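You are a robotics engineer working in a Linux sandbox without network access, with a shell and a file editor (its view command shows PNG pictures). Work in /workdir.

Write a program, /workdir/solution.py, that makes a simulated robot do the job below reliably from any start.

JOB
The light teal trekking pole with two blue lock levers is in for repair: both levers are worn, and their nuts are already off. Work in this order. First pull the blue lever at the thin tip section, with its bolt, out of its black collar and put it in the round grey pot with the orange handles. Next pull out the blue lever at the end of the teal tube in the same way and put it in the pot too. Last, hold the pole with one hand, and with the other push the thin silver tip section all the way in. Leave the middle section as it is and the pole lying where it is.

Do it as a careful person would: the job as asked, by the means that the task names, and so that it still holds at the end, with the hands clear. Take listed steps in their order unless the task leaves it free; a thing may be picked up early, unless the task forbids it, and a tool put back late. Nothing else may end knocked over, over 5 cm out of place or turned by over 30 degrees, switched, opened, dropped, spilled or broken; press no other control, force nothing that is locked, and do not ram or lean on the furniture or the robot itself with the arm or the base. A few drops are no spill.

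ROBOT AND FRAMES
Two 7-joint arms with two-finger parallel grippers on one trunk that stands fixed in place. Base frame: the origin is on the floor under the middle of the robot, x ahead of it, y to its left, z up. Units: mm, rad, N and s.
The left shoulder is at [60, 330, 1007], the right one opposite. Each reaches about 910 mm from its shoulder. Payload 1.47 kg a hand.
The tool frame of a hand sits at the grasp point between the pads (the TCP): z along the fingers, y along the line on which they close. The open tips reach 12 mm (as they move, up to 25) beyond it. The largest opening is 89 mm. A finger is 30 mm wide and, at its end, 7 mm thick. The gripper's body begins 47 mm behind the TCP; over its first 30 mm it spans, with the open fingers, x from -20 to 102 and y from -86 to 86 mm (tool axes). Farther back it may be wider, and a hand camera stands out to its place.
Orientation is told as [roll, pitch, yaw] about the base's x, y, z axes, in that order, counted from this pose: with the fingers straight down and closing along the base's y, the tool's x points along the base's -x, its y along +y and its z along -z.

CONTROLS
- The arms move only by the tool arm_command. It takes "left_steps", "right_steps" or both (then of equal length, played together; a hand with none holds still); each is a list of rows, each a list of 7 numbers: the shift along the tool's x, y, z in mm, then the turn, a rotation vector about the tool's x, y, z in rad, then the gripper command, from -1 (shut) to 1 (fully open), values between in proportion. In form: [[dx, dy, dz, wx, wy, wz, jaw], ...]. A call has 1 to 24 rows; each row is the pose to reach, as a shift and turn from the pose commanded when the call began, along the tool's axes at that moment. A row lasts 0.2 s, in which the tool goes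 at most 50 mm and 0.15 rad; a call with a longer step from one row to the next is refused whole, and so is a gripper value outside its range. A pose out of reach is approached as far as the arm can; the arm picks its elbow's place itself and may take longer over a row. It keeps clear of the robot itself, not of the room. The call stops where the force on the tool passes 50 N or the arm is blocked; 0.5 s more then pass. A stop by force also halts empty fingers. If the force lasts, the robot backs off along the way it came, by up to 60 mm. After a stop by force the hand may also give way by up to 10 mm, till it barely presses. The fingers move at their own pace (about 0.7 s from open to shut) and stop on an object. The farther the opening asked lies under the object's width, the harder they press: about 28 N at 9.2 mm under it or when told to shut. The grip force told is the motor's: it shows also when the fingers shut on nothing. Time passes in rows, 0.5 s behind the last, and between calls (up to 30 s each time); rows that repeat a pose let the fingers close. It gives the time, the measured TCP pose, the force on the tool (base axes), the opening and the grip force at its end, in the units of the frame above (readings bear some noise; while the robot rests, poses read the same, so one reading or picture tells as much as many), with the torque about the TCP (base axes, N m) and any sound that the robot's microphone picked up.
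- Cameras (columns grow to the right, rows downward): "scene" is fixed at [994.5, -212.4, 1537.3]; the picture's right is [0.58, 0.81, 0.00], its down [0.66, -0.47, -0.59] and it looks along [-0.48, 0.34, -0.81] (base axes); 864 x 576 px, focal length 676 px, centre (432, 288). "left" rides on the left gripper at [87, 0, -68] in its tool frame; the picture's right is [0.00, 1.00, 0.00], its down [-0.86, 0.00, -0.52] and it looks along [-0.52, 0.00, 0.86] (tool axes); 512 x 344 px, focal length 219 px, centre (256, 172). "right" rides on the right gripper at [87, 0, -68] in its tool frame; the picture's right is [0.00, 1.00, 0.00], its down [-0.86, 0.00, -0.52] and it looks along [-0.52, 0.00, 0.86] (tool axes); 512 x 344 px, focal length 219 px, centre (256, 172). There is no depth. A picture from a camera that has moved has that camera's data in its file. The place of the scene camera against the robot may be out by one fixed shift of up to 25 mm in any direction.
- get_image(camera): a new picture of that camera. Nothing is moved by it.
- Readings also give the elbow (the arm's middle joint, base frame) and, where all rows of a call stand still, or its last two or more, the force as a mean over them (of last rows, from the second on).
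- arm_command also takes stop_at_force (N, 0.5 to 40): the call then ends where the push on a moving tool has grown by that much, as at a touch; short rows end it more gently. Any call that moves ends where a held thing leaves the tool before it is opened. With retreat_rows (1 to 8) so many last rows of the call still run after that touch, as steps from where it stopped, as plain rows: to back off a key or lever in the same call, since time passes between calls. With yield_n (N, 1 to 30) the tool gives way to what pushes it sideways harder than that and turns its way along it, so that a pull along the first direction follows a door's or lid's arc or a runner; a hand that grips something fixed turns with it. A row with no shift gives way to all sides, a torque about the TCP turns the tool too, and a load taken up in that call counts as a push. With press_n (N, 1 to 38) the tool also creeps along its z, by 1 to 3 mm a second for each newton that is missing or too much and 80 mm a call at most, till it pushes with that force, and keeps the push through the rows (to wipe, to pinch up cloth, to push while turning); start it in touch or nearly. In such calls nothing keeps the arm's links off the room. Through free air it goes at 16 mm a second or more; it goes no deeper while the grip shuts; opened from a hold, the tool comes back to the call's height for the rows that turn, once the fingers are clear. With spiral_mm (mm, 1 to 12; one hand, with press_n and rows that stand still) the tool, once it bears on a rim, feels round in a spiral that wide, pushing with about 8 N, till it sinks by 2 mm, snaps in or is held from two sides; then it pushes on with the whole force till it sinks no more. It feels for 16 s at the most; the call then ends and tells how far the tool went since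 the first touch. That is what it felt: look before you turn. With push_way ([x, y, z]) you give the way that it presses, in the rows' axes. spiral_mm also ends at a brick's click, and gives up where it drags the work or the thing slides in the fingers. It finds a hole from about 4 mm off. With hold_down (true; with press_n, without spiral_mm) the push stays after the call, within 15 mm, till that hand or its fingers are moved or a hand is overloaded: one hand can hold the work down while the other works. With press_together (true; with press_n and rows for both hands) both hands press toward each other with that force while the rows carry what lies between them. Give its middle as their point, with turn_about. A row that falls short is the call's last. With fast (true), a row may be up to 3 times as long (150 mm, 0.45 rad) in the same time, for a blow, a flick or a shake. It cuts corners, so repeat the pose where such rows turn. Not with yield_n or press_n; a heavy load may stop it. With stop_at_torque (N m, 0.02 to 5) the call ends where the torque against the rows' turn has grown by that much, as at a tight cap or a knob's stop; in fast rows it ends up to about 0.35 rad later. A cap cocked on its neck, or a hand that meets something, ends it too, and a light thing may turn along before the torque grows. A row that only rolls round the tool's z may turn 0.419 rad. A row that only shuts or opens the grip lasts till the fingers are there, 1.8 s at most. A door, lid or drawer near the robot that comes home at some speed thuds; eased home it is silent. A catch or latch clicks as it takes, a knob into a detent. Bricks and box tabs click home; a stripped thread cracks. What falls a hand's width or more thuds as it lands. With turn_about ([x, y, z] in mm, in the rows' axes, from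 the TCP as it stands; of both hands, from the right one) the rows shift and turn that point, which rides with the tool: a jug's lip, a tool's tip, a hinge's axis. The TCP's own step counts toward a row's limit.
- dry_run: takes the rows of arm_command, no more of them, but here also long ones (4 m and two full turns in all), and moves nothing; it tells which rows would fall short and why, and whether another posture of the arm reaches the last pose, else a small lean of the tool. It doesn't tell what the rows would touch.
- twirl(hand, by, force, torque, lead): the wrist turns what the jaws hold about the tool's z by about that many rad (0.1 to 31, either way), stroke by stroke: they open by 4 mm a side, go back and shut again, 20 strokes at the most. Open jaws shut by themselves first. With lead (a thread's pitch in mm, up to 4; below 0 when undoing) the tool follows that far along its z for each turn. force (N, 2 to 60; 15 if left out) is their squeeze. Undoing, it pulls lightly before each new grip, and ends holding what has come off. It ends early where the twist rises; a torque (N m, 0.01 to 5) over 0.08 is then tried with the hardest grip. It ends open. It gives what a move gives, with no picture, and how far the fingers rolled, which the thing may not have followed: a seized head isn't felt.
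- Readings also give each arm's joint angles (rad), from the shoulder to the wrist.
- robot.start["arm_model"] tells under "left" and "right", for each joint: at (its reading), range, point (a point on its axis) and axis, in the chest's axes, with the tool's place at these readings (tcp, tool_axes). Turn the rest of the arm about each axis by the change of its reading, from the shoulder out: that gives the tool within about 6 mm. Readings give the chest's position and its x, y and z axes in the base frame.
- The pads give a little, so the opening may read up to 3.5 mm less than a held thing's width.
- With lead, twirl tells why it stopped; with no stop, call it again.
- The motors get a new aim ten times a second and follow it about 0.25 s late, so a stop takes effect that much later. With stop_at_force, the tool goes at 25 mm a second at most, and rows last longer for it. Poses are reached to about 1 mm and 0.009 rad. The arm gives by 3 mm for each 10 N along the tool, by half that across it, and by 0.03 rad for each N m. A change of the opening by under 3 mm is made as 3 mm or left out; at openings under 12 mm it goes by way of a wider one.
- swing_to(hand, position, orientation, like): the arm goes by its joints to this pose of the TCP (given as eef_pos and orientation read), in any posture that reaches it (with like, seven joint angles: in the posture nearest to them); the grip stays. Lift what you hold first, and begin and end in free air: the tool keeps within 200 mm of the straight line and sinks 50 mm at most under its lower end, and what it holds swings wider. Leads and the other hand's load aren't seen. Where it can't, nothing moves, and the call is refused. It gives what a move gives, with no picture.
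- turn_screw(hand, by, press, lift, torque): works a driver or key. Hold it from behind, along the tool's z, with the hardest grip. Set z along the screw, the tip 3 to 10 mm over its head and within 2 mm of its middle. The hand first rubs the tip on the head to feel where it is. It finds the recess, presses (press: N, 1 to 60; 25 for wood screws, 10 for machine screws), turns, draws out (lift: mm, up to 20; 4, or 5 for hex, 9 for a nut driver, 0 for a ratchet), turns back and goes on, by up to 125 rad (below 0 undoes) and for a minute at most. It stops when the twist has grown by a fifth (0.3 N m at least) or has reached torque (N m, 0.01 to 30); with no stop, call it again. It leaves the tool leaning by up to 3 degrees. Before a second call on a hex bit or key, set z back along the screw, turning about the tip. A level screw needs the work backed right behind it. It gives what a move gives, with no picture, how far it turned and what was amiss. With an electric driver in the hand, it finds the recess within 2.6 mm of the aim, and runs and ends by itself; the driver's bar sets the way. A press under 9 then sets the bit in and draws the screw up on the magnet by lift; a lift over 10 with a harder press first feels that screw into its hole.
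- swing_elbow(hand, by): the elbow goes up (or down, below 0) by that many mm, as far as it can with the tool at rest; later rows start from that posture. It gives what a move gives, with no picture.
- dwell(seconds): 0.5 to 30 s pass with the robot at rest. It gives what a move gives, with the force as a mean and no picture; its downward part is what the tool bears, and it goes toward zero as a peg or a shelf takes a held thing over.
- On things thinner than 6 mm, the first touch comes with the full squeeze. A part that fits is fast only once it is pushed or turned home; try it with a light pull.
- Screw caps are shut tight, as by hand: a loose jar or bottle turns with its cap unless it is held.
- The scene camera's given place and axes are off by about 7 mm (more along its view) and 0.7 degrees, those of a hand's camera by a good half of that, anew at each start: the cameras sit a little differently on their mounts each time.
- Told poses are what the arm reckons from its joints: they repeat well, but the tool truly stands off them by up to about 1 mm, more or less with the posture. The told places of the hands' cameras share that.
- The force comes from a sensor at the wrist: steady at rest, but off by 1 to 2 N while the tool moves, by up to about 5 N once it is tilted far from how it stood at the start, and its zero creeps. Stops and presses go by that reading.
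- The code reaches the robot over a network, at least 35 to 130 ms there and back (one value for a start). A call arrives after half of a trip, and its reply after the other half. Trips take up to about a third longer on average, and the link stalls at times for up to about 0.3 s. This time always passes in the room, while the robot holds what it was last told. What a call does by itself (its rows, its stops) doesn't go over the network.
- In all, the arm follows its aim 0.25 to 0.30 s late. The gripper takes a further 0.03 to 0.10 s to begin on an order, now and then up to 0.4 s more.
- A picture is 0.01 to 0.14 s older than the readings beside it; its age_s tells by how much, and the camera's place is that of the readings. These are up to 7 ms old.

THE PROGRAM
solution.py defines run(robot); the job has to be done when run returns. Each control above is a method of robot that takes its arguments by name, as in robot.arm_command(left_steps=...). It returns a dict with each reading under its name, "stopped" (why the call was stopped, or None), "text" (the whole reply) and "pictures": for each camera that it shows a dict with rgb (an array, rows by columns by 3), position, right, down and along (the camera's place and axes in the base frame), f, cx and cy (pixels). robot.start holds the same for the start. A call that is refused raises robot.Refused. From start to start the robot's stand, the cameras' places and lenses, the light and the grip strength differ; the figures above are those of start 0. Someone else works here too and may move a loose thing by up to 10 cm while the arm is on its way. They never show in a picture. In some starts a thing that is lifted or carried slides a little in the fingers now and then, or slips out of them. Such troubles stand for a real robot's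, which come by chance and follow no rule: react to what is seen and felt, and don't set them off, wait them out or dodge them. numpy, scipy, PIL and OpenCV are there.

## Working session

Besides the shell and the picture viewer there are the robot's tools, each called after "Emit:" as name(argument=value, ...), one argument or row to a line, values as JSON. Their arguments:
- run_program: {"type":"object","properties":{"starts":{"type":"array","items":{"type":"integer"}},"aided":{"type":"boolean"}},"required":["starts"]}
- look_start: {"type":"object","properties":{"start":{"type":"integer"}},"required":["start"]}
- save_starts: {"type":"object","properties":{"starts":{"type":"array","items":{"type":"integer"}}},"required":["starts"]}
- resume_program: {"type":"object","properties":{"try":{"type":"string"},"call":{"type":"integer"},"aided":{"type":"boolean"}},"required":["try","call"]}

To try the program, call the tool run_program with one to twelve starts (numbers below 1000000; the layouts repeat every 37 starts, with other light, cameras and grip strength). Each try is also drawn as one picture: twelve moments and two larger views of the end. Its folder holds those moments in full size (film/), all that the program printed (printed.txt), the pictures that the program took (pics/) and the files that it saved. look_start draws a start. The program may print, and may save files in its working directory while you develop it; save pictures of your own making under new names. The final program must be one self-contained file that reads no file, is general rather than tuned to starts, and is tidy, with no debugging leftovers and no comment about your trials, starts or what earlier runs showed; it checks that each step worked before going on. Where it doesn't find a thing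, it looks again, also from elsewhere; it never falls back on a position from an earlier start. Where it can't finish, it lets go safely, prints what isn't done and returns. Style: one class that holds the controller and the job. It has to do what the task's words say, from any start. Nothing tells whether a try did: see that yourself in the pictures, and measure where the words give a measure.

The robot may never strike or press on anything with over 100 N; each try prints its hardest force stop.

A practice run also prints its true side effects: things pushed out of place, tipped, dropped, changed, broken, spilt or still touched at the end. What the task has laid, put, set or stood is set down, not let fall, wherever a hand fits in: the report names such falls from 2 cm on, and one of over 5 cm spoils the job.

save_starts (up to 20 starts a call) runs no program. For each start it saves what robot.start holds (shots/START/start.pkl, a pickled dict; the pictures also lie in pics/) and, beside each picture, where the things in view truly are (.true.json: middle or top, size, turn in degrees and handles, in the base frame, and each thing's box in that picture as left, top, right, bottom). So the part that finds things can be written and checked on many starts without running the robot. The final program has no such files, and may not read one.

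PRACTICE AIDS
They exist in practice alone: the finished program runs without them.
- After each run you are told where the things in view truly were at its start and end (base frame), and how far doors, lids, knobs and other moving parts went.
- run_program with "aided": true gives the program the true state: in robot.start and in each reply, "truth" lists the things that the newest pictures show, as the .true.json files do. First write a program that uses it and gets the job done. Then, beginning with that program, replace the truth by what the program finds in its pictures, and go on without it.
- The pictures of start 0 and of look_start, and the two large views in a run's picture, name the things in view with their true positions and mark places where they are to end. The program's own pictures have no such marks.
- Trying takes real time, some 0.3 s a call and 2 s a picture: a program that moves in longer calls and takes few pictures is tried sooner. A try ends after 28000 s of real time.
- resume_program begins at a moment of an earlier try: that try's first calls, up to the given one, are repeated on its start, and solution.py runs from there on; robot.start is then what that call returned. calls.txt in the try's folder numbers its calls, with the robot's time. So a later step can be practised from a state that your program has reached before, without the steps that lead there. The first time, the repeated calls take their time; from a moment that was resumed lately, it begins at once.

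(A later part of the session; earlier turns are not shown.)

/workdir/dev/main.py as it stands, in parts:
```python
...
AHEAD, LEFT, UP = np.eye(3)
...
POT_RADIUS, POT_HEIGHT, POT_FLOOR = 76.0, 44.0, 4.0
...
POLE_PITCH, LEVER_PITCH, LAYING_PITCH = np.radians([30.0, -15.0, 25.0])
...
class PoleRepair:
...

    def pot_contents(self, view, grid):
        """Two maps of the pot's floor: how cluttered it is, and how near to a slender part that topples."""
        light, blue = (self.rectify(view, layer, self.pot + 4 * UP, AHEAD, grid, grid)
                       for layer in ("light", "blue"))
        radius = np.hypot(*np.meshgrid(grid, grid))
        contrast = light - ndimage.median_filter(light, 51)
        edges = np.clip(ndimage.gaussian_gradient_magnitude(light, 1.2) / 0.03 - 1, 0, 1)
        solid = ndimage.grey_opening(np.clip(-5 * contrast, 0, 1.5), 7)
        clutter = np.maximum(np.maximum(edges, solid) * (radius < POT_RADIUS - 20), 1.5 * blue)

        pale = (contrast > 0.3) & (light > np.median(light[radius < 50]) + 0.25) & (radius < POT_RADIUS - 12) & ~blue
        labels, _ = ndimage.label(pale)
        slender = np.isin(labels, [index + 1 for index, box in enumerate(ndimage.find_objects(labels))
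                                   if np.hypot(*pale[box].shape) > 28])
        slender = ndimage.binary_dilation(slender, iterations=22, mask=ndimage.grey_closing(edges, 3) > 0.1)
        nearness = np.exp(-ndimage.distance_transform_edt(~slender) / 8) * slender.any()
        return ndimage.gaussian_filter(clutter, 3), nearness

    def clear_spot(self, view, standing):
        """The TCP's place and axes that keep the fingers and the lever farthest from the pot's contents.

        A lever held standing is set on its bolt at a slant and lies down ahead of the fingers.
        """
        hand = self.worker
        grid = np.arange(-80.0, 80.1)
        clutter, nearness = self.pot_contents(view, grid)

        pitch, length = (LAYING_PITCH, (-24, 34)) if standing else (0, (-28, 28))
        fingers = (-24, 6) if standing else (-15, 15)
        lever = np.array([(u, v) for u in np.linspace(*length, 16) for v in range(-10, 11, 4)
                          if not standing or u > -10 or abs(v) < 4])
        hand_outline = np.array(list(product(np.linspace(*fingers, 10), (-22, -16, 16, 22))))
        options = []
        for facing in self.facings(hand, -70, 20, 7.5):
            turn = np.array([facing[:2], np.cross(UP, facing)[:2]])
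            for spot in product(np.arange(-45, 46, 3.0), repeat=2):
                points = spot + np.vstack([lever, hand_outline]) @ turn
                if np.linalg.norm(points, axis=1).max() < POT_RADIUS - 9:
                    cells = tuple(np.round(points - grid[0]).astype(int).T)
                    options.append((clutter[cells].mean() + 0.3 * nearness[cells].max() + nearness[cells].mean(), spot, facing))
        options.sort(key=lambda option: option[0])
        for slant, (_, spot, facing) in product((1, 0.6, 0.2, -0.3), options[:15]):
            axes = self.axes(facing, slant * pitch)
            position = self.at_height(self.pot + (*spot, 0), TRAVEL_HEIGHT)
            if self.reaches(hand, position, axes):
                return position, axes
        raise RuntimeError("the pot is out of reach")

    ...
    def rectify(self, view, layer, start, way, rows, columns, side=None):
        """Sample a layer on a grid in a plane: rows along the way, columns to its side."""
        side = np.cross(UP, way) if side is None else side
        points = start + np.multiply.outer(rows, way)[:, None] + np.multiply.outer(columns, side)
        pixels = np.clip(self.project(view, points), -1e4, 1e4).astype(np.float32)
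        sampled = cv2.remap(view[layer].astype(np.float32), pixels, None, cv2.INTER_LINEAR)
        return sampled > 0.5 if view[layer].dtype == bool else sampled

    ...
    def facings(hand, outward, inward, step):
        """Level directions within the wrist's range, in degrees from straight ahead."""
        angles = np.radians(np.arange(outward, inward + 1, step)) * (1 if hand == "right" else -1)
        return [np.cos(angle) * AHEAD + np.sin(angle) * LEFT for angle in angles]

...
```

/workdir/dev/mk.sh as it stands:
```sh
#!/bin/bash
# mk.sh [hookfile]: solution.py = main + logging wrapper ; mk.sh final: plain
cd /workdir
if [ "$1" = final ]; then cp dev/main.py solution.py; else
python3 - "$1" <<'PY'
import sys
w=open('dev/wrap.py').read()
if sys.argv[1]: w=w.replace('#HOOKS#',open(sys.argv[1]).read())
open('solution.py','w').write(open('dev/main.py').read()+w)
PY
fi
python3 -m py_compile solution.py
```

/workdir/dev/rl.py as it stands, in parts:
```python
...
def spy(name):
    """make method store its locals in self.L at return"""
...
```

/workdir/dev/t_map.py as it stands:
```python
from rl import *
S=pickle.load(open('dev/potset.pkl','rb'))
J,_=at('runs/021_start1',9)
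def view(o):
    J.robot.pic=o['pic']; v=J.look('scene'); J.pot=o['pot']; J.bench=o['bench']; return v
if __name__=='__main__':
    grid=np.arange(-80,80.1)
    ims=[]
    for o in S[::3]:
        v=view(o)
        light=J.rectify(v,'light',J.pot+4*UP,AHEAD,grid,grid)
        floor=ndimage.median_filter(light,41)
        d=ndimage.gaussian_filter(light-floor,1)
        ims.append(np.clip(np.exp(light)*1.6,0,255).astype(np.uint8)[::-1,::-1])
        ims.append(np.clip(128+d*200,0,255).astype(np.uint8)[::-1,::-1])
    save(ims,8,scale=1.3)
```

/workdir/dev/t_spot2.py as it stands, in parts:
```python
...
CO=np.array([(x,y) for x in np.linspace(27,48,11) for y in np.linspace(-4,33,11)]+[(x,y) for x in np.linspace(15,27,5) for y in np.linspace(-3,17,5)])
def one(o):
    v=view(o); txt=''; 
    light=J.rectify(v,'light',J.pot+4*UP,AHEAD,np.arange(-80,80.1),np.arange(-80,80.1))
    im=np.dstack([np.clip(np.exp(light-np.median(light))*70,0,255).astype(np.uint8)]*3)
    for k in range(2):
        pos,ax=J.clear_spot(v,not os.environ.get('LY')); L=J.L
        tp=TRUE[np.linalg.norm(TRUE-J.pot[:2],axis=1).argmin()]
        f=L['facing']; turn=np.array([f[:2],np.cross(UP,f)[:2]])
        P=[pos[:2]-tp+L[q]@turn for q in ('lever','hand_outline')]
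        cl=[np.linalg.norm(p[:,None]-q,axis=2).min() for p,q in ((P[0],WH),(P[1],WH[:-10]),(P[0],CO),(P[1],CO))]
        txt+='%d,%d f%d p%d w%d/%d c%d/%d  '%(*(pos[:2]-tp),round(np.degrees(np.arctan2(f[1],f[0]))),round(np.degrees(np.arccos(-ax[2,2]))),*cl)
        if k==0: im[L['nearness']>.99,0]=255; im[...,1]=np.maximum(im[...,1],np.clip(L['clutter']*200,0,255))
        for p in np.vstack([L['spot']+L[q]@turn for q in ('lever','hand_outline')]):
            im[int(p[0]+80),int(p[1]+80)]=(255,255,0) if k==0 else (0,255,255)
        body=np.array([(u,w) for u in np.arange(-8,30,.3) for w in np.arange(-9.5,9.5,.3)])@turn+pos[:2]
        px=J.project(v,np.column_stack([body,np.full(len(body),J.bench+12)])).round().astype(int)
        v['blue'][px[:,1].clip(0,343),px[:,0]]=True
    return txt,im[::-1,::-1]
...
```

```bash
cd /workdir && python3 - <<'E'
s=open('dev/main.py').read()
a=s.index('    def pot_contents(self, view, grid):')
b=s.index('        options.sort(key=lambda option: option[0])')
new='''    def pot_contents(self, view, grid):
        """Two maps of the pot's floor: how cluttered it is, and how near to a slender part that topples."""
        light, blue = (self.rectify(view, layer, self.pot + 4 * UP, AHEAD, grid, grid)
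                       for layer in ("light", "blue"))
        radius = np.hypot(*np.meshgrid(grid, grid))
        contrast = light - ndimage.median_filter(light, 51)
        edges = np.clip(ndimage.gaussian_gradient_magnitude(light, 1.2) / 0.03 - 1, 0, 1)
        dark = ndimage.grey_opening(np.clip(-5 * contrast, 0, 1.5), 7)
        inner = radius < POT_RADIUS - 20
        clutter = np.maximum(np.maximum(edges, dark) * inner, 1.5 * blue)

        labels, _ = ndimage.label((contrast > 0.4) & (radius < POT_RADIUS - 10) & ~blue)
        slender = np.isin(labels, [index + 1 for index, box in enumerate(ndimage.find_objects(labels))
                                   if np.hypot(*labels[box].shape) > 32])
        with_bolt = ndimage.binary_dilation(slender, iterations=22,
                                            mask=inner & (ndimage.grey_closing(edges, 3) > 0.1))
        nearness = np.exp(-ndimage.distance_transform_edt(~with_bolt) / 8) * slender.any()
        return ndimage.gaussian_filter(clutter, 3), nearness

    def clear_spot(self, view, standing):
        """The TCP's place and axes that keep the fingers and the lever clearest of the pot's contents.

        A lever held standing is set on its bolt at a slant and lies down ahead of the fingers.
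        """
        hand = self.worker
        grid = np.arange(-80.0, 80.1)
        clutter, nearness = self.pot_contents(view, grid)
        pitch, lever, fingers = (LAYING_PITCH, (-24, 34), (-24, 6)) if standing else (0, (-28, 28), (-15, 15))
        outline = np.array([*product(np.linspace(*lever, 16), range(-10, 11, 4)),
                            *product(np.linspace(*fingers, 10), (-22, -16, 16, 22))])
        options = []
        for facing in self.facings(hand, -70, 20, 7.5):
            turned = outline @ np.array([facing[:2], np.cross(UP, facing)[:2]])
            for spot in product(np.arange(-45, 46, 3.0), repeat=2):
                if np.linalg.norm(spot + turned, axis=1).max() < POT_RADIUS - 9:
                    cells = tuple(np.round(spot + turned - grid[0]).astype(int).T)
                    risk = (clutter[cells] + nearness[cells]).mean() + 0.3 * nearness[cells].max()
                    options.append((risk, spot, facing))
'''
open('dev/main.py','w').write(s[:a]+new+s[b:])
t=open('dev/t_spot2.py').read()
t=t.replace("L=J.L\n","L=J.L; L['lever']=L['outline'][:96]; L['hand_outline']=L['outline'][96:]\n")
open('dev/t_spot2.py','w').write(t)
E
python3 dev/t_spot2.py; dev/mk.sh
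```

```text
0 -1,40 f12 p15 w33/38 c3/6  -22,25 f-18 p25 w15/29 c4/34  | 1 0,40 f12 p25 w33/38 c3/4  -20,25 f-18 p25 w15/28 c2/33  
2 -4,41 f12 p15 w35/40 c4/9  -25,23 f-18 p25 w12/28 c6/35  | 3 0,41 f12 p15 w35/40 c4/6  -21,26 f-18 p25 w17/30 c3/34  
4 -4,39 f12 p15 w33/38 c3/8  -25,21 f-18 p25 w10/27 c6/34  | 5 -8,40 f20 p25 w34/38 c9/11  -29,19 f-10 p25 w11/26 c10/39  
6 -3,40 f12 p15 w34/40 c4/8  -24,22 f-18 p25 w12/28 c5/34  | 7 -3,39 f12 p25 w33/38 c3/8  -24,21 f-18 p25 w11/27 c5/34  
8 -5,40 f12 p15 w35/40 c4/10  -23,25 f-18 p25 w15/30 c5/35  | 9 0,40 f12 p25 w33/39 c3/6  -21,25 f-18 p25 w15/29 c3/34  
10 0,40 f12 p15 w33/38 c3/5  -21,25 f-18 p25 w15/29 c3/33  | 11 -6,39 f12 p15 w34/39 c4/10  -27,21 f-18 p25 w10/29 c8/36  
12 -6,41 f12 p15 w36/41 c5/11  -27,23 f-18 p25 w12/30 c8/37  | 13 0,38 f12 p15 w32/37 c1/4  -21,23 f-25 p25 w11/29 c1/30  
14 0,39 f12 p15 w33/38 c2/5  -21,24 f-18 p25 w14/28 c3/33  | 15 -4,40 f12 p25 w35/40 c4/9  -25,22 f-18 p25 w11/28 c6/35  
16 -7,40 f20 p25 w34/38 c9/10  -28,19 f-10 p25 w11/26 c9/39  | 17 -6,39 f12 p15 w34/39 c4/11  -27,21 f-18 p25 w10/29 c8/36  
18 -3,39 f12 p15 w33/38 c3/8  -24,21 f-18 p25 w10/27 c5/33  | 19 -1,42 f12 p25 w36/41 c5/8  -22,24 f-18 p25 w14/29 c4/34  
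20 -3,41 f12 p15 w35/40 c5/9  -21,26 f-18 p25 w16/30 c3/34  | 21 -1,39 f20 p25 w30/35 c5/4  -22,18 f-10 p25 w11/22 c3/32  
22 -4,40 f12 p25 w35/40 c4/9  -25,22 f-10 p25 w15/27 c6/37  | 23 0,42 f12 p15 w36/41 c5/6  -17,27 f-18 p25 w19/30 c1/31  
24 -3,37 f12 p25 w31/36 c1/8  -24,19 f-18 p25 w8/25 c4/33  | 25 0,40 f12 p15 w33/38 c3/5  -21,25 f-18 p25 w15/28 c3/33  
26 -4,45 f20 p25 w37/41 c12/11  -25,24 f-2 p25 w19/27 c6/35  | 27 -8,38 f20 p25 w32/36 c7/10  24,-27 f20 p25 w3/5 c3/1  
28 -3,40 f12 p15 w34/39 c4/8  -21,25 f-18 p25 w15/29 c3/33  | 29 -2,45 f12 p25 w38/44 c8/10  -26,24 f-10 p25 w16/29 c8/38  
30 -3,40 f12 p15 w34/39 c3/8  -21,25 f-18 p25 w15/29 c3/34  | 
```

Emit:
run_program(
  starts=[5001,5002,5003,5004,5005],
)

```text
start 5001: the program ran to its end; ended at 184 s after 97 calls; force stops 0; side effects: none; picture: runs/023_start5001/film.png
truly, at the start (base frame, mm): pole twelve middle section middle [670.0, 15.0, 722.0], slid to 80.0 (shut 0.0, open 340.0); camping pot middle [525.0, -69.0, 730.0], turned -90.0 degrees; number twelve trekking pole middle [667.0, 197.0, 729.0], turned -90.0 degrees; pole twelve lower section middle [670.0, -160.0, 721.0], slid to 150.0 (shut 0.0, open 330.0); pole twelve worn upper lever handle middle [649.0, -43.0, 742.0], turned to 110.0 degrees (shut 0.0, open 110.0); outer pot handle middle [478.0, -3.0, 732.0], turned to 0.0 degrees (shut 0.0, open 115.0); inner pot handle middle [468.0, -21.0, 732.0], turned to 0.0 degrees (shut 0.0, open 115.0); cam pad middle [522.0, -28.0, 714.0], turned -48.0 degrees; bare lock bolt middle [547.0, -62.0, 732.0], turned -90.0 degrees; lock collar middle [559.0, -56.0, 725.0], turned -90.0 degrees; wrist strap middle [670.0, 415.0, 724.0]; spare thumb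 nut middle [498.0, -51.0, 714.0], turned -68.0 degrees; pole twelve upper thumb nut middle [485.0, -65.0, 714.0], turned -90.0 degrees; tool drawer middle [562.0, 162.0, 593.0], slid to 0.0 (shut 0.0, open 300.0); white spare lever middle [515.0, -95.0, 722.0], turned -79.0 degrees; wrist strap middle [793.0, -29.0, 715.0]
truly, at the end (base frame, mm): pole twelve middle section middle [667.0, 15.0, 722.0], slid to 80.6 (shut 0.0, open 340.0); worn lower lock lever middle [531.0, -26.0, 718.0], turned -85.0 degrees; camping pot middle [525.0, -69.0, 730.0], turned -90.0 degrees; number twelve trekking pole middle [665.0, 198.0, 729.0], turned -90.0 degrees; worn upper lock lever middle [506.0, -45.0, 718.0], turned -113.0 degrees; pole twelve lower section middle [668.0, -10.0, 722.0], slid to 0.0 (shut 0.0, open 330.0); wrist strap middle [668.0, 415.0, 724.0]; white spare lever handle middle [511.0, -108.0, 722.0], turned to 110.0 degrees (shut 0.0, open 110.0); white spare lever middle [515.0, -95.0, 722.0], turned -79.0 degrees; pole twelve lower thumb nut middle [495.0, -90.0, 714.0], turned -90.0 degrees; bare lock bolt middle [547.0, -62.0, 732.0], turned -90.0 degrees; pole twelve upper thumb nut middle [485.0, -65.0, 714.0], turned -90.0 degrees; lock collar middle [559.0, -56.0, 725.0], turned -90.0 degrees; spare thumb nut middle [497.0, -51.0, 714.0], turned -68.0 degrees; pole twelve worn upper lever handle middle [518.0, -50.0, 717.0], turned to 110.0 degrees (shut 0.0, open 110.0); inner pot handle middle [468.0, -21.0, 732.0], turned to 0.0 degrees (shut 0.0, open 115.0)
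truly, parts that move: pole twelve middle section slides from 0 (shut) to 340 (open) mm: 80 at the start, 80 to 80.6 on the way, 80.6 at the end; pole twelve lower section slides from 0 (shut) to 330 (open) mm: 150 at the start, -0 to 150 on the way, 0 at the end; pole twelve worn upper lever handle turns from 0 (shut) to 110 (open) degrees: 110 at the start, 109.9 to 110 on the way, 110 at the end; outer pot handle turns from 0 (shut) to 115 (open) degrees: 0 at the start, 0 to 0 on the way, 0 at the end; inner pot handle turns from 0 (shut) to 115 (open) degrees: 0 at the start, 0 to 0 on the way, 0 at the end; tool drawer slides from 0 (shut) to 300 (open) mm: 0 at the start, 0 to 0 on the way, 0 at the end; white spare lever handle turns from 0 (shut) to 110 (open) degrees: 110 at the start, 110 to 110 on the way, 110 at the end; pole twelve worn lower lever handle turns from 0 (shut) to 110 (open) degrees: 110 at the start, 110 to 110 on the way, 110 at the end
Done: both levers are in the pot and the tip section is in.

start 5002: the program ran to its end; ended at 188 s after 100 calls; force stops 0; side effects: none; picture: runs/023_start5002/film.png
truly, at the start (base frame, mm): pole twelve middle section middle [720.0, 65.0, 722.0], slid to 80.0 (shut 0.0, open 340.0); camping pot middle [575.0, -19.0, 730.0], turned -90.0 degrees; number twelve trekking pole middle [717.0, 247.0, 729.0], turned -90.0 degrees; pole twelve lower section middle [720.0, -110.0, 721.0], slid to 150.0 (shut 0.0, open 330.0); outer pot handle middle [528.0, 47.0, 732.0], turned to 0.0 degrees (shut 0.0, open 115.0); inner pot handle middle [518.0, 29.0, 732.0], turned to 0.0 degrees (shut 0.0, open 115.0); white spare lever handle middle [561.0, -58.0, 722.0], turned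 to 110.0 degrees (shut 0.0, open 110.0); pole twelve lower thumb nut middle [545.0, -40.0, 714.0], turned -90.0 degrees; cam pad middle [572.0, 22.0, 714.0], turned -48.0 degrees; spare thumb nut middle [548.0, -1.0, 714.0], turned -68.0 degrees; pole twelve upper thumb nut middle [535.0, -15.0, 714.0], turned -90.0 degrees; bare lock bolt middle [597.0, -12.0, 732.0], turned -90.0 degrees; lock collar middle [609.0, -6.0, 725.0], turned -90.0 degrees; pole twelve worn lower lever handle middle [699.0, -114.0, 741.0], turned to 110.0 degrees (shut 0.0, open 110.0); pole twelve worn upper lever handle middle [699.0, 7.0, 742.0], turned to 110.0 degrees (shut 0.0, open 110.0)
truly, at the end (base frame, mm): pole twelve middle section middle [718.0, 65.0, 722.0], slid to 80.9 (shut 0.0, open 340.0); worn lower lock lever middle [574.0, 14.0, 718.0], turned -63.0 degrees; camping pot middle [575.0, -19.0, 730.0], turned -90.0 degrees; number twelve trekking pole middle [716.0, 248.0, 729.0], turned -90.0 degrees; worn upper lock lever middle [532.0, 4.0, 716.0], turned -100.0 degrees; pole twelve lower section middle [718.0, 40.0, 722.0], slid to 0.0 (shut 0.0, open 330.0); outer pot handle middle [528.0, 47.0, 732.0], turned to 0.0 degrees (shut 0.0, open 115.0); white spare lever handle middle [561.0, -58.0, 722.0], turned to 110.0 degrees (shut 0.0, open 110.0); wrist strap middle [721.0, 466.0, 724.0]; inner pot handle middle [518.0, 29.0, 732.0], turned to 0.0 degrees (shut 0.0, open 115.0); white spare lever middle [565.0, -45.0, 722.0], turned -79.0 degrees; pole twelve lower thumb nut middle [545.0, -40.0, 714.0], turned -90.0 degrees; spares drawer middle [612.0, -325.0, 593.0], slid to 0.0 (shut 0.0, open 300.0); pole twelve upper thumb nut middle [535.0, -16.0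, 714.0], turned -91.0 degrees; cam pad middle [556.0, 19.0, 714.0], turned -118.0 degrees; bare lock bolt middle [596.0, -13.0, 732.0], turned -91.0 degrees
truly, parts that move: pole twelve middle section slides from 0 (shut) to 340 (open) mm: 80 at the start, 80 to 80.9 on the way, 80.9 at the end; pole twelve lower section slides from 0 (shut) to 330 (open) mm: 150 at the start, -0 to 150 on the way, 0 at the end; outer pot handle turns from 0 (shut) to 115 (open) degrees: 0 at the start, 0 to 0 on the way, 0 at the end; inner pot handle turns from 0 (shut) to 115 (open) degrees: 0 at the start, 0 to 0 on the way, 0 at the end; white spare lever handle turns from 0 (shut) to 110 (open) degrees: 110 at the start, 110 to 110 on the way, 110 at the end; pole twelve worn lower lever handle turns from 0 (shut) to 110 (open) degrees: 110 at the start, 110 to 110 on the way, 110 at the end; pole twelve worn upper lever handle turns from 0 (shut) to 110 (open) degrees: 110 at the start, 110 to 110 on the way, 110 at the end; tool drawer slides from 0 (shut) to 300 (open) mm: 0 at the start, 0 to 0 on the way, 0 at the end
Done: both levers are in the pot and the tip section is in.

start 5003: the program ran to its end; ended at 182 s after 97 calls; force stops 0; side effects: none; picture: runs/023_start5003/film.png
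truly, at the start (base frame, mm): pole twelve middle section middle [620.0, 65.0, 722.0], slid to 80.0 (shut 0.0, open 340.0); camping pot middle [475.0, -19.0, 730.0], turned -90.0 degrees; number twelve trekking pole middle [617.0, 247.0, 729.0], turned -90.0 degrees; pole twelve lower section middle [620.0, -110.0, 721.0], slid to 150.0 (shut 0.0, open 330.0); outer pot handle middle [428.0, 47.0, 732.0], turned to 0.0 degrees (shut 0.0, open 115.0); inner pot handle middle [418.0, 29.0, 732.0], turned to 0.0 degrees (shut 0.0, open 115.0); pole twelve worn lower lever handle middle [599.0, -114.0, 741.0], turned to 110.0 degrees (shut 0.0, open 110.0); cam pad middle [472.0, 22.0, 714.0], turned -48.0 degrees; white spare lever handle middle [461.0, -58.0, 722.0], turned to 110.0 degrees (shut 0.0, open 110.0); bare lock bolt middle [497.0, -12.0, 732.0], turned -90.0 degrees; white spare lever middle [465.0, -45.0, 722.0], turned -79.0 degrees; lock collar middle [509.0, -6.0, 725.0], turned -90.0 degrees; pole twelve worn upper lever handle middle [599.0, 7.0, 742.0], turned to 110.0 degrees (shut 0.0, open 110.0); spare thumb nut middle [448.0, -1.0, 714.0], turned -68.0 degrees; pole twelve lower thumb nut middle [445.0, -40.0, 714.0], turned -90.0 degrees; pole twelve upper thumb nut middle [435.0, -15.0, 714.0], turned -90.0 degrees
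truly, at the end (base frame, mm): pole twelve middle section middle [618.0, 64.0, 722.0], slid to 81.6 (shut 0.0, open 340.0); worn lower lock lever middle [475.0, 24.0, 718.0], turned -99.0 degrees; camping pot middle [475.0, -19.0, 730.0], turned -90.0 degrees; number twelve trekking pole middle [616.0, 248.0, 729.0], turned -90.0 degrees; worn upper lock lever middle [448.0, 12.0, 721.0], turned -123.0 degrees; pole twelve lower section middle [618.0, 39.0, 722.0], slid to 0.0 (shut 0.0, open 330.0); wrist strap middle [619.0, 465.0, 724.0]; white spare lever handle middle [461.0, -58.0, 722.0], turned to 110.0 degrees (shut 0.0, open 110.0); outer pot handle middle [428.0, 47.0, 732.0], turned to 0.0 degrees (shut 0.0, open 115.0); white spare lever middle [465.0, -45.0, 722.0], turned -79.0 degrees; spares drawer middle [512.0, -325.0, 593.0], slid to 0.0 (shut 0.0, open 300.0); cam pad middle [477.0, 43.0, 714.0], turned 8.0 degrees; inner pot handle middle [418.0, 29.0, 732.0], turned to 0.0 degrees (shut 0.0, open 115.0); pole twelve lower thumb nut middle [445.0, -40.0, 714.0], turned -90.0 degrees; wrist strap middle [737.0, -205.0, 715.0]; bare lock bolt middle [497.0, -12.0, 732.0], turned -92.0 degrees
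truly, parts that move: pole twelve middle section slides from 0 (shut) to 340 (open) mm: 80 at the start, 80 to 81.6 on the way, 81.6 at the end; pole twelve lower section slides from 0 (shut) to 330 (open) mm: 150 at the start, -0 to 150 on the way, 0 at the end; outer pot handle turns from 0 (shut) to 115 (open) degrees: 0 at the start, 0 to 0 on the way, 0 at the end; inner pot handle turns from 0 (shut) to 115 (open) degrees: 0 at the start, 0 to 0 on the way, 0 at the end; pole twelve worn lower lever handle turns from 0 (shut) to 110 (open) degrees: 110 at the start, 110 to 110 on the way, 110 at the end; white spare lever handle turns from 0 (shut) to 110 (open) degrees: 110 at the start, 110 to 110 on the way, 110 at the end; pole twelve worn upper lever handle turns from 0 (shut) to 110 (open) degrees: 110 at the start, 109.9 to 110 on the way, 110 at the end; spares drawer slides from 0 (shut) to 300 (open) mm: 0 at the start, 0 to 0 on the way, 0 at the end
Done: both levers are in the pot and the tip section is in.

start 5004: the program ran to its end; ended at 186 s after 101 calls; force stops 0; side effects: none; picture: runs/023_start5004/film.png
truly, at the start (base frame, mm): pole twelve middle section middle [670.0, 65.0, 722.0], slid to 80.0 (shut 0.0, open 340.0); camping pot middle [525.0, -19.0, 730.0], turned -90.0 degrees; number twelve trekking pole middle [667.0, 247.0, 729.0], turned -90.0 degrees; pole twelve lower section middle [670.0, -110.0, 721.0], slid to 150.0 (shut 0.0, open 330.0); white spare lever handle middle [511.0, -58.0, 722.0], turned to 110.0 degrees (shut 0.0, open 110.0); outer pot handle middle [478.0, 47.0, 732.0], turned to 0.0 degrees (shut 0.0, open 115.0); pole twelve lower thumb nut middle [495.0, -40.0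, 714.0], turned -90.0 degrees; inner pot handle middle [468.0, 29.0, 732.0], turned to 0.0 degrees (shut 0.0, open 115.0); bare lock bolt middle [547.0, -12.0, 732.0], turned -90.0 degrees; pole twelve upper thumb nut middle [485.0, -15.0, 714.0], turned -90.0 degrees; pole twelve worn lower lever handle middle [649.0, -114.0, 741.0], turned to 110.0 degrees (shut 0.0, open 110.0); spare thumb nut middle [498.0, -1.0, 714.0], turned -68.0 degrees; lock collar middle [559.0, -6.0, 725.0], turned -90.0 degrees; cam pad middle [522.0, 22.0, 714.0], turned -48.0 degrees; pole twelve worn upper lever handle middle [649.0, 7.0, 742.0], turned to 110.0 degrees (shut 0.0, open 110.0)
truly, at the end (base frame, mm): pole twelve middle section middle [668.0, 65.0, 722.0], slid to 80.1 (shut 0.0, open 340.0); worn lower lock lever middle [525.0, 27.0, 718.0], turned -83.0 degrees; camping pot middle [525.0, -19.0, 730.0], turned -90.0 degrees; number twelve trekking pole middle [666.0, 248.0, 729.0], turned -90.0 degrees; worn upper lock lever middle [515.0, 11.0, 721.0], turned -104.0 degrees; pole twelve lower section middle [668.0, 40.0, 722.0], slid to 0.0 (shut 0.0, open 330.0); wrist strap middle [669.0, 465.0, 724.0]; outer pot handle middle [478.0, 47.0, 732.0], turned to 0.0 degrees (shut 0.0, open 115.0); white spare lever handle middle [511.0, -58.0, 722.0], turned to 110.0 degrees (shut 0.0, open 110.0); white spare lever middle [515.0, -45.0, 722.0], turned -79.0 degrees; inner pot handle middle [468.0, 29.0, 732.0], turned to 0.0 degrees (shut 0.0, open 115.0); pole twelve lower thumb nut middle [495.0, -40.0, 714.0], turned -90.0 degrees; spares drawer middle [562.0, -325.0, 593.0], slid to 0.0 (shut 0.0, open 300.0); pole twelve worn lower lever handle middle [539.0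, 29.0, 717.0], turned to 110.0 degrees (shut 0.0, open 110.0); cam pad middle [519.0, 23.0, 714.0], turned -73.0 degrees; bare lock bolt middle [547.0, -12.0, 732.0], turned -90.0 degrees
truly, parts that move: pole twelve middle section slides from 0 (shut) to 340 (open) mm: 80 at the start, 80 to 80.1 on the way, 80.1 at the end; pole twelve lower section slides from 0 (shut) to 330 (open) mm: 150 at the start, -0 to 150 on the way, 0 at the end; white spare lever handle turns from 0 (shut) to 110 (open) degrees: 110 at the start, 110 to 110 on the way, 110 at the end; outer pot handle turns from 0 (shut) to 115 (open) degrees: 0 at the start, 0 to 0 on the way, 0 at the end; inner pot handle turns from 0 (shut) to 115 (open) degrees: 0 at the start, 0 to 0 on the way, 0 at the end; pole twelve worn lower lever handle turns from 0 (shut) to 110 (open) degrees: 110 at the start, 110 to 110 on the way, 110 at the end; pole twelve worn upper lever handle turns from 0 (shut) to 110 (open) degrees: 110 at the start, 110 to 110 on the way, 110 at the end; tool drawer slides from 0 (shut) to 300 (open) mm: 0 at the start, 0 to 0 on the way, 0 at the end
Done: both levers are in the pot and the tip section is in.

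start 5005: the program ran to its end; ended at 185 s after 98 calls; force stops 0; side effects: none; picture: runs/023_start5005/film.png
truly, at the start (base frame, mm): pole twelve middle section middle [670.0, 115.0, 722.0], slid to 80.0 (shut 0.0, open 340.0); camping pot middle [525.0, 31.0, 730.0], turned -90.0 degrees; number twelve trekking pole middle [667.0, 297.0, 729.0], turned -90.0 degrees; pole twelve lower section middle [670.0, -60.0, 721.0], slid to 150.0 (shut 0.0, open 330.0); white spare lever handle middle [511.0, -8.0, 722.0], turned to 110.0 degrees (shut 0.0, open 110.0); white spare lever middle [515.0, 5.0, 722.0], turned -79.0 degrees; outer pot handle middle [478.0, 97.0, 732.0], turned to 0.0 degrees (shut 0.0, open 115.0); pole twelve lower thumb nut middle [495.0, 10.0, 714.0], turned -90.0 degrees; bare lock bolt middle [547.0, 38.0, 732.0], turned -90.0 degrees; inner pot handle middle [468.0, 79.0, 732.0], turned to 0.0 degrees (shut 0.0, open 115.0); pole twelve upper thumb nut middle [485.0, 35.0, 714.0], turned -90.0 degrees; pole twelve worn lower lever handle middle [649.0, -64.0, 741.0], turned to 110.0 degrees (shut 0.0, open 110.0); spare thumb nut middle [498.0, 49.0, 714.0], turned -68.0 degrees; lock collar middle [559.0, 44.0, 725.0], turned -90.0 degrees; cam pad middle [522.0, 72.0, 714.0], turned -48.0 degrees; wrist strap middle [670.0, 515.0, 724.0]
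truly, at the end (base frame, mm): pole twelve middle section middle [669.0, 115.0, 722.0], slid to 80.2 (shut 0.0, open 340.0); worn lower lock lever middle [527.0, 67.0, 718.0], turned -58.0 degrees; camping pot middle [525.0, 31.0, 730.0], turned -90.0 degrees; number twelve trekking pole middle [667.0, 298.0, 729.0], turned -90.0 degrees; worn upper lock lever middle [499.0, 57.0, 718.0], turned -72.0 degrees; pole twelve lower section middle [670.0, 90.0, 722.0], slid to 0.0 (shut 0.0, open 330.0); outer pot handle middle [478.0, 97.0, 732.0], turned to 0.0 degrees (shut 0.0, open 115.0); inner pot handle middle [468.0, 79.0, 732.0], turned to 0.0 degrees (shut 0.0, open 115.0); pole twelve worn lower lever handle middle [538.0, 74.0, 717.0], turned to 110.0 degrees (shut 0.0, open 110.0); pole twelve worn upper lever handle middle [512.0, 59.0, 722.0], turned to 110.0 degrees (shut 0.0, open 110.0); wrist strap middle [670.0, 515.0, 724.0]; cam pad middle [513.0, 63.0, 714.0], turned -49.0 degrees; spare thumb nut middle [497.0, 47.0, 714.0], turned -66.0 degrees; bare lock bolt middle [546.0, 37.0, 732.0], turned -91.0 degrees; pole twelve upper thumb nut middle [485.0, 35.0, 714.0], turned -90.0 degrees; lock collar middle [559.0, 43.0, 725.0], turned -91.0 degrees
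truly, parts that move: pole twelve middle section slides from 0 (shut) to 340 (open) mm: 80 at the start, 80 to 80.2 on the way, 80.2 at the end; pole twelve lower section slides from 0 (shut) to 330 (open) mm: 150 at the start, -0 to 150 on the way, 0 at the end; white spare lever handle turns from 0 (shut) to 110 (open) degrees: 110 at the start, 110 to 110 on the way, 110 at the end; outer pot handle turns from 0 (shut) to 115 (open) degrees: 0 at the start, 0 to 0 on the way, 0 at the end; inner pot handle turns from 0 (shut) to 115 (open) degrees: 0 at the start, 0 to 0 on the way, 0 at the end; pole twelve worn lower lever handle turns from 0 (shut) to 110 (open) degrees: 110 at the start, 109.9 to 110 on the way, 110 at the end; pole twelve worn upper lever handle turns from 0 (shut) to 110 (open) degrees: 110 at the start, 110 to 110 on the way, 110 at the end; spares drawer slides from 0 (shut) to 300 (open) mm: 0 at the start, 0 to 0 on the way, 0 at the end
Done: both levers are in the pot and the tip section is in.
```

```bash
cd /workdir && python3 - <<'E'
s=open('dev/main.py').read()
a=s.index('    def pot_contents(self, view, grid):')
b=s.index('        options.sort(key=lambda option: option[0])')
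new='''    def pot_contents(self, view, grid):
        """Two maps of the pot's floor: how near it is to a small flat part, and to a tall one."""
        light, blue = (self.rectify(view, layer, self.pot + 4 * UP, AHEAD, grid, grid)
                       for layer in ("light", "blue"))
        light = ndimage.gaussian_filter(light, 0.7)
        radius = np.hypot(*np.meshgrid(grid, grid))
        inner = radius < POT_RADIUS - 20
        flat = ndimage.grey_opening(np.clip(8 * ndimage.white_tophat(light, 15) - 0.7, 0, 1) * inner, 4)

        contrast = light - ndimage.median_filter(light, 51)
        labels, _ = ndimage.label((contrast > 0.4) & (radius < POT_RADIUS - 10) & ~blue)
        slender = np.isin(labels, [index + 1 for index, box in enumerate(ndimage.find_objects(labels))
                                   if np.hypot(*labels[box].shape) > 32])
        fine = ndimage.white_tophat(light, 5) > 0.1
        slender = ndimage.binary_dilation(slender, np.ones((3, 3)), 24, mask=inner & ndimage.binary_closing(fine, np.ones((3, 5))))
        dark = ndimage.grey_opening(np.clip(-5 * contrast - 0.3, 0, 1), 7) * inner
        edges = np.clip(ndimage.gaussian_gradient_magnitude(light, 1) / 0.04 - 1, 0, 1) * inner
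        bulky = np.maximum(ndimage.gaussian_filter(np.maximum(dark, edges), 3), blue)
        tall = np.maximum(2 * np.exp(-ndimage.distance_transform_edt(~slender) / 6) * slender.any(), bulky)
        return ndimage.gaussian_filter(ndimage.grey_dilation(flat, 5), 2), tall

    def clear_spot(self, view, standing):
        """The TCP's place and axes that keep the fingers and the lever clearest of the pot's contents.

        A lever held standing is set on its bolt at a slant and lies down ahead of the fingers.
        """
        hand = self.worker
        grid = np.arange(-80.0, 80.1)
        flat, tall = self.pot_contents(view, grid)
        pitch, lever, fingers = (LAYING_PITCH, (-24, 34), (-24, 6)) if standing else (0, (-28, 28), (-15, 15))
        outline = np.array([*product(np.linspace(*lever, 16), range(-10, 11, 4)),
                            *product(np.linspace(*fingers, 10), (-22, -16, 16, 22))])
        outline = outline[(outline[:, 0] > -10) | (abs(outline[:, 1]) < 4) | (abs(outline[:, 1]) > 12)]
        landing = (outline[:, 0] > -10) & (abs(outline[:, 1]) < 12)
        options = []
        for facing in self.facings(hand, -70, 20, 7.5):
            turned = outline @ np.array([facing[:2], np.cross(UP, facing)[:2]])
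            for spot in product(np.arange(-45, 46, 3.0), repeat=2):
                if np.linalg.norm(spot + turned, axis=1).max() < POT_RADIUS - 9:
                    cells = tuple(np.round(spot + turned - grid[0]).astype(int).T)
                    risk = flat[cells][landing].mean() + tall[cells].mean() + 0.1 * tall[cells].max()
                    options.append((risk, spot, facing))
'''
open('dev/main.py','w').write(s[:a]+new+s[b:])
t=open('dev/t_spot2.py').read()
t=t.replace("L['lever']=L['outline'][:96]; L['hand_outline']=L['outline'][96:]","m=abs(L['outline'][:,1])<12; L['lever']=L['outline'][m]; L['hand_outline']=L['outline'][~m]")
t=t.replace("(P[1],CO))]","(P[1],CO),(P[0],np.array([[-3,41.]])))]; cl[-1]-=7")
t=t.replace("c%d/%d  '","c%d/%d d%d  '")
t=t.replace("im[L['nearness']>.99,0]=255; im[...,1]=np.maximum(im[...,1],np.clip(L['clutter']*200,0,255))","im[...,0]=np.maximum(im[...,0],np.clip(L['tall']*160,0,255)); im[...,1]=np.maximum(im[...,1],np.clip(L['flat']*200,0,255))")
open('dev/t_spot2.py','w').write(t)
E
python3 dev/t_spot2.py
```

```text
0 -4,19 f-63 p25 w3/29 c0/4 d2  22,-28 f12 p25 w3/6 c8/3 d56  | 1 24,-25 f5 p25 w4/13 c9/0 d53  -2,13 f-63 p25 w2/23 c0/1 d3  
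2 -7,2 f-40 p25 w0/8 c1/3 d19  -16,29 f-18 p25 w20/31 c0/30 d-1  | 3 -9,8 f-40 p25 w0/15 c0/7 d12  23,-21 f-70 p25 w18/6 c0/0 d36  
4 -4,15 f-63 p25 w2/26 c1/2 d4  25,-20 f-70 p25 w20/8 c0/0 d36  | 5 -20,31 f-55 p25 w4/45 c7/26 d2  21,-25 f5 p25 w2/11 c9/1 d52  
6 -3,16 f-63 p25 w3/27 c0/2 d2  23,-22 f-70 p25 w17/5 c0/0 d37  | 7 23,-26 f5 p25 w4/13 c10/0 d53  -3,15 f-63 p25 w3/26 c0/1 d3  
8 -5,16 f-63 p25 w1/27 c0/4 d4  21,-22 f-70 p25 w15/3 c1/0 d36  | 9 23,-25 f5 p25 w3/12 c9/0 d52  -3,13 f-63 p25 w1/24 c1/1 d4  
10 -3,19 f-70 p25 w1/32 c1/2 d0  23,-22 f-70 p25 w17/5 c0/0 d37  | 11 -6,15 f-63 p25 w0/27 c0/3 d5  23,-20 f-70 p25 w18/6 c1/0 d35  
12 -9,5 f-40 p25 w0/11 c1/5 d16  -18,29 f-25 p25 w17/33 c1/32 d0  | 13 23,-27 f5 p15 w4/12 c10/1 d54  -3,14 f-63 p25 w3/25 c0/1 d3  
14 -3,15 f-63 p25 w2/26 c0/2 d3  23,-23 f-70 p25 w17/5 c0/0 d38  | 15 25,-25 f20 p25 w6/7 c3/0 d55  -13,7 f-40 p25 w1/16 c1/10 d15  
16 -22,28 f-48 p25 w2/41 c7/28 d6  25,-25 f20 p25 w6/7 c2/0 d54  | 17 -6,15 f-63 p25 w0/27 c0/3 d5  23,-20 f-70 p25 w18/6 c1/0 d35  
18 -3,12 f-63 p25 w1/23 c0/0 d4  23,-23 f-70 p25 w17/5 c1/0 d38  | 19 28,-23 f20 p25 w9/10 c1/0 d54  -7,9 f-40 p25 w1/14 c1/6 d11  
20 0,17 f-63 p25 w6/27 c0/3 d0  26,-18 f-70 p25 w21/10 c0/0 d35  | 21 28,-29 f12 p25 w9/9 c11/3 d59  -16,27 f-48 p25 w5/36 c2/22 d2  
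22 25,-22 f12 p25 w6/14 c2/1 d51  -4,19 f-63 p25 w4/30 c0/5 d1  | 23 3,18 f-63 p25 w10/27 c0/2 d-4  30,-17 f-70 p25 w25/14 c0/0 d36  
24 26,-28 f20 p25 w8/5 c5/2 d58  -6,16 f-63 p25 w1/28 c1/4 d5  | 25 0,19 f-63 p25 w7/28 c0/4 d-1  26,-19 f-70 p25 w21/9 c1/0 d36  
26 -1,27 f-70 p25 w6/39 c0/5 d-5  28,-20 f20 p25 w9/12 c0/0 d51  | 27 21,-30 f12 p25 w3/5 c9/4 d57  -17,5 f-40 p25 w0/17 c4/13 d19  
28 0,19 f-70 p25 w5/31 c0/2 d-4  23,-25 f5 p25 w3/12 c9/0 d52  | 29 -11,12 f-40 p25 w1/18 c0/11 d10  24,-26 f20 p25 w6/5 c3/1 d56  
30 -3,4 f-40 p25 w1/8 c0/0 d16  -15,28 f-18 p25 w19/30 c0/30 d0  | 
```

View /workdir/dev/m1.png

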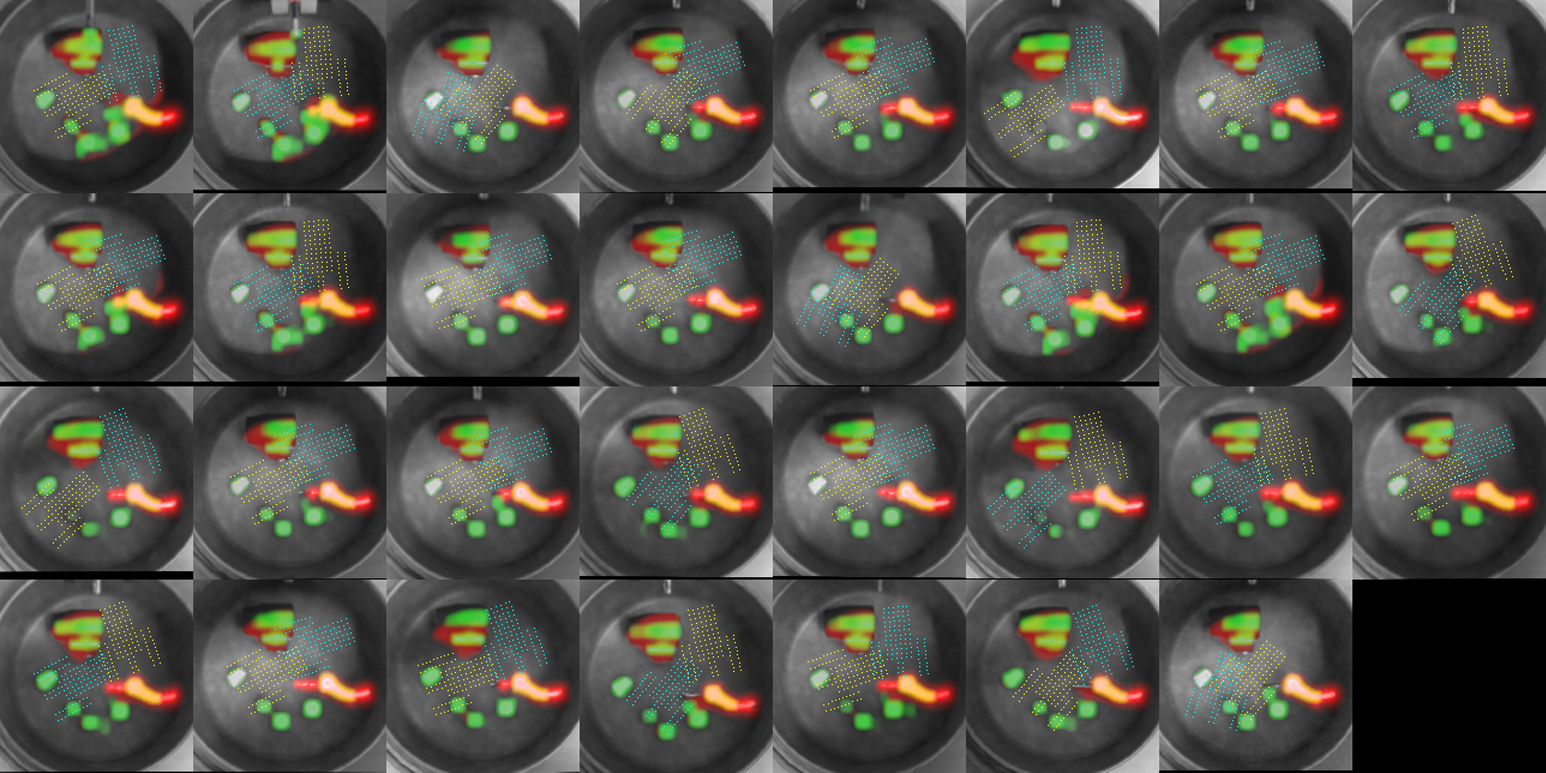

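```bash
cd /workdir && python3 - <<'E'
s=open('dev/main.py').read()
a=s.index('    def pot_contents(self, view, grid):')
b=s.index('        options.sort(key=lambda option: option[0])')
new='''    def pot_clutter(self, view, grid):
        """A map of the pot's floor: how much a touch there would disturb the spare parts.

        Slender pale parts topple easily and count most; a worn lever is a good place to lay another.
        """
        light, blue = (self.rectify(view, layer, self.pot + 4 * UP, AHEAD, grid, grid)
                       for layer in ("light", "blue"))
        light = ndimage.gaussian_filter(light, 0.7)
        radius = np.hypot(*np.meshgrid(grid, grid))
        contrast = light - ndimage.median_filter(light, 51)
        edges = np.clip(ndimage.gaussian_gradient_magnitude(light, 1) / 0.03 - 1, 0, 2)
        small = ndimage.grey_opening(np.clip(12 * ndimage.white_tophat(light, 15) - 1, 0, 1.5), 4)
        dark = ndimage.grey_opening(np.clip(-8 * contrast - 0.5, 0, 2), 7)
        parts = np.maximum.reduce([edges, small, dark]) * (radius < POT_RADIUS - 22)
        worn = ndimage.binary_dilation(blue, iterations=6)
        labels, _ = ndimage.label((contrast > 0.4) & (radius < POT_RADIUS - 10) & ~worn)
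        slender = np.isin(labels, [index + 1 for index, box in enumerate(ndimage.find_objects(labels))
                                   if np.hypot(*labels[box].shape) > 32])
        nearness = np.exp(-ndimage.distance_transform_edt(~slender) / 6) * slender.any()
        return ndimage.gaussian_filter(np.where(worn, -0.4, parts), 4) + 3 * nearness

    def clear_spot(self, view, standing):
        """The TCP's place and axes that keep the fingers and the lever farthest from the spare parts.

        A lever held standing is set on its bolt at a slant and lies down ahead of the fingers.
        """
        hand = self.worker
        grid = np.arange(-80.0, 80.1)
        clutter = self.pot_clutter(view, grid)
        pitch, length = (LAYING_PITCH, (-26, 40)) if standing else (0, (-30, 30))
        fingers = (-24, 12) if standing else (-16, 16)
        outline = np.array([(u, v) for u in range(*length, 4) for v in range(-24, 25, 4)
                            if abs(v) <= 12 or (fingers[0] <= u <= fingers[1] and v % 8 == 0)], float)
        corners = np.array(list(product(fingers, (-25, 25))), float)
        ends = np.array([(length[0] + 4, 0), (length[1] - 6, 0)], float)
        options = []
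        for facing in self.facings(hand, -75, 20, 7.5):
            turn = np.array([facing[:2], np.cross(UP, facing)[:2]])
            for spot in product(np.arange(-45, 46, 3.0), repeat=2):
                if (np.linalg.norm(spot + corners @ turn, axis=1).max() < POT_RADIUS - 11
                        and np.linalg.norm(spot + ends @ turn, axis=1).max() < POT_RADIUS - 9):
                    rows, columns = np.round(spot + outline @ turn - grid[0]).astype(int).T
                    options.append((clutter[rows, columns].mean(), spot, facing))
'''
open('dev/main.py','w').write(s[:a]+new+s[b:])
E
cat > dev/t_spot3.py <<'E'
from t_map import *
import os
from multiprocessing import Pool
spy('clear_spot')
TRUE=np.array([(525,31),(525,-69),(575,-19),(475,-19),(525,-19)],float)
WH=np.array([(-18+9*t,-60+31*t) for t in np.linspace(0,1,20)]+[(-9+5*np.cos(a),-29+5*np.sin(a)) for a in np.arange(0,6.3,.5)]+[(-9+2*t,-24+18*t) for t in np.linspace(0,1,10)])
CO=np.array([(x,y) for x in np.linspace(27,48,11) for y in np.linspace(-4,33,11)]+[(x,y) for x in np.linspace(15,27,5) for y in np.linspace(-3,17,5)])
LEV=np.array([(u,v) for u in np.arange(-23,32,2) for v in range(-10,11,2) if u>-8 or abs(v)<3]); FIN=np.array(list(product(np.arange(-24,7,3),(-21,-13,13,21))))
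def one(o):
    v=view(o); pos,ax=J.clear_spot(v,not os.environ.get('LY')); L=J.L
    tp=TRUE[np.linalg.norm(TRUE-J.pot[:2],axis=1).argmin()]
    f=L['facing']; turn=np.array([f[:2],np.cross(UP,f)[:2]])
    P=[pos[:2]-tp+q@turn for q in (LEV,FIN)]
    cl=[np.linalg.norm(p[:,None]-q,axis=2).min() for p,q in ((P[0],WH),(P[1],WH[:-10]),(P[0],CO),(P[1],CO))]
    s0=np.array(L['spot']); far=next((c for c,s,_ in L['options'] if np.linalg.norm(s-s0)>25),9)
    return '%d,%d f%d p%d w%d/%d c%d/%d m%d'%(*(pos[:2]-tp),round(np.degrees(np.arctan2(f[1],f[0]))),round(np.degrees(np.arccos(-ax[2,2]))),*cl,100*(far-L['options'][0][0]))
for first in (True,False):
    F=[o for o in S if o['first']==first and not (not first and o['run'].startswith('runs/022') and int(o['i'])<72 and int(o['i'])<55)]
    if not first: F=[o for k,o in enumerate(F) if k==0 or F[k-1]['run']!=o['run']]
    print(' | '.join(Pool(8).map(one,F)),'\n')
E
python3 dev/t_spot3.py
```

```text
25,-25 f0 p25 w6/9 c11/0 m4 | 27,-25 f0 p25 w8/10 c11/0 m3 | -19,29 f-60 p25 w5/44 c10/21 m0 | -24,23 f-38 p25 w3/35 c8/29 m0 | -25,21 f-38 p25 w0/33 c9/28 m0 | -20,28 f-60 p25 w5/44 c11/21 m1 | -18,28 f-60 p25 w4/43 c9/21 m0 | 26,-26 f7 p25 w7/11 c9/1 m6 | -11,31 f-75 p25 w6/48 c9/15 m0 | 26,-25 f7 p25 w7/11 c8/0 m6 | -18,28 f-60 p25 w4/43 c9/20 m0 | -21,27 f-60 p25 w5/44 c12/22 m3 | -21,29 f-60 p25 w6/45 c11/23 m0 | 29,-24 f7 p15 w11/14 c7/0 m10 | -9,30 f-75 p25 w5/47 c7/13 m0 | 25,-25 f7 p25 w7/11 c8/0 m5 | -28,19 f-38 p25 w2/34 c13/30 m1 | -27,21 f-38 p25 w2/35 c11/30 m3 | -18,27 f-60 p25 w3/42 c9/19 m0 | 28,-23 f7 p25 w9/13 c6/1 m9 | -18,29 f-60 p25 w5/44 c9/21 m0 | -22,18 f-45 p25 w0/32 c8/21 m0 | 28,-22 f7 p25 w10/13 c5/0 m4 | 30,-23 f0 p25 w12/12 c9/1 m4 | 26,-28 f7 p25 w7/9 c11/3 m4 | -18,28 f-60 p25 w4/43 c9/20 m0 | 31,-17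 f15 p25 w14/17 c0/0 m2 | 21,-30 f7 p25 w2/5 c12/4 m13 | -24,22 f-38 p25 w2/34 c8/28 m0 | 27,-20 f7 p25 w9/11 c4/1 m0 | -21,25 f-45 p25 w2/37 c8/25 m0 

22,-24 f-75 p25 w16/5 c0/0 m9 | -18,29 f-60 p25 w5/44 c9/22 m0 | -19,27 f-60 p25 w4/43 c10/20 m7 | -18,30 f-60 p25 w6/45 c9/22 m5 | 23,-25 f-15 p25 w7/1 c10/1 m5 | 31,-24 f15 p25 w12/12 c5/0 m20 | -10,31 f-75 p25 w6/47 c7/14 m3 | -9,31 f-75 p25 w5/47 c7/14 m0 | -17,28 f-60 p25 w3/42 c7/19 m0 | -19,26 f-60 p25 w3/42 c10/20 m0 | 25,-24 f0 p15 w6/8 c10/0 m14 | 28,-24 f7 p15 w9/13 c7/1 m26 | -6,30 f-75 p25 w4/46 c4/12 m0 | 28,-22 f7 p25 w10/13 c5/0 m14 | -3,0 f-45 p25 w0/6 c0/1 m0 | 23,-27 f-15 p25 w6/2 c13/0 m17 | 27,-26 f0 p15 w9/11 c12/1 m16 | 31,-20 f7 p25 w13/14 c4/0 m4 | -17,28 f-60 p25 w4/43 c8/20 m2 | -6,-1 f-38 p25 w0/4 c1/3 m4 | 28,-24 f15 p25 w10/10 c4/0 m12 | -20,24 f-38 p25 w5/33 c5/27 m6 | 28,-28 f7 p25 w9/10 c11/2 m13 | 32,-20 f-75 p25 w27/16 c0/0 m13 | 32,-17 f7 p25 w15/15 c1/0 m0 | 22,-28 f7 p25 w3/6 c10/3 m20 | 25,-29 f-7 p25 w6/8 c15/4 m2 | 31,-17 f15 p25 w14/17 c0/0 m16 | -18,27 f-60 p25 w3/42 c9/20 m6 
```

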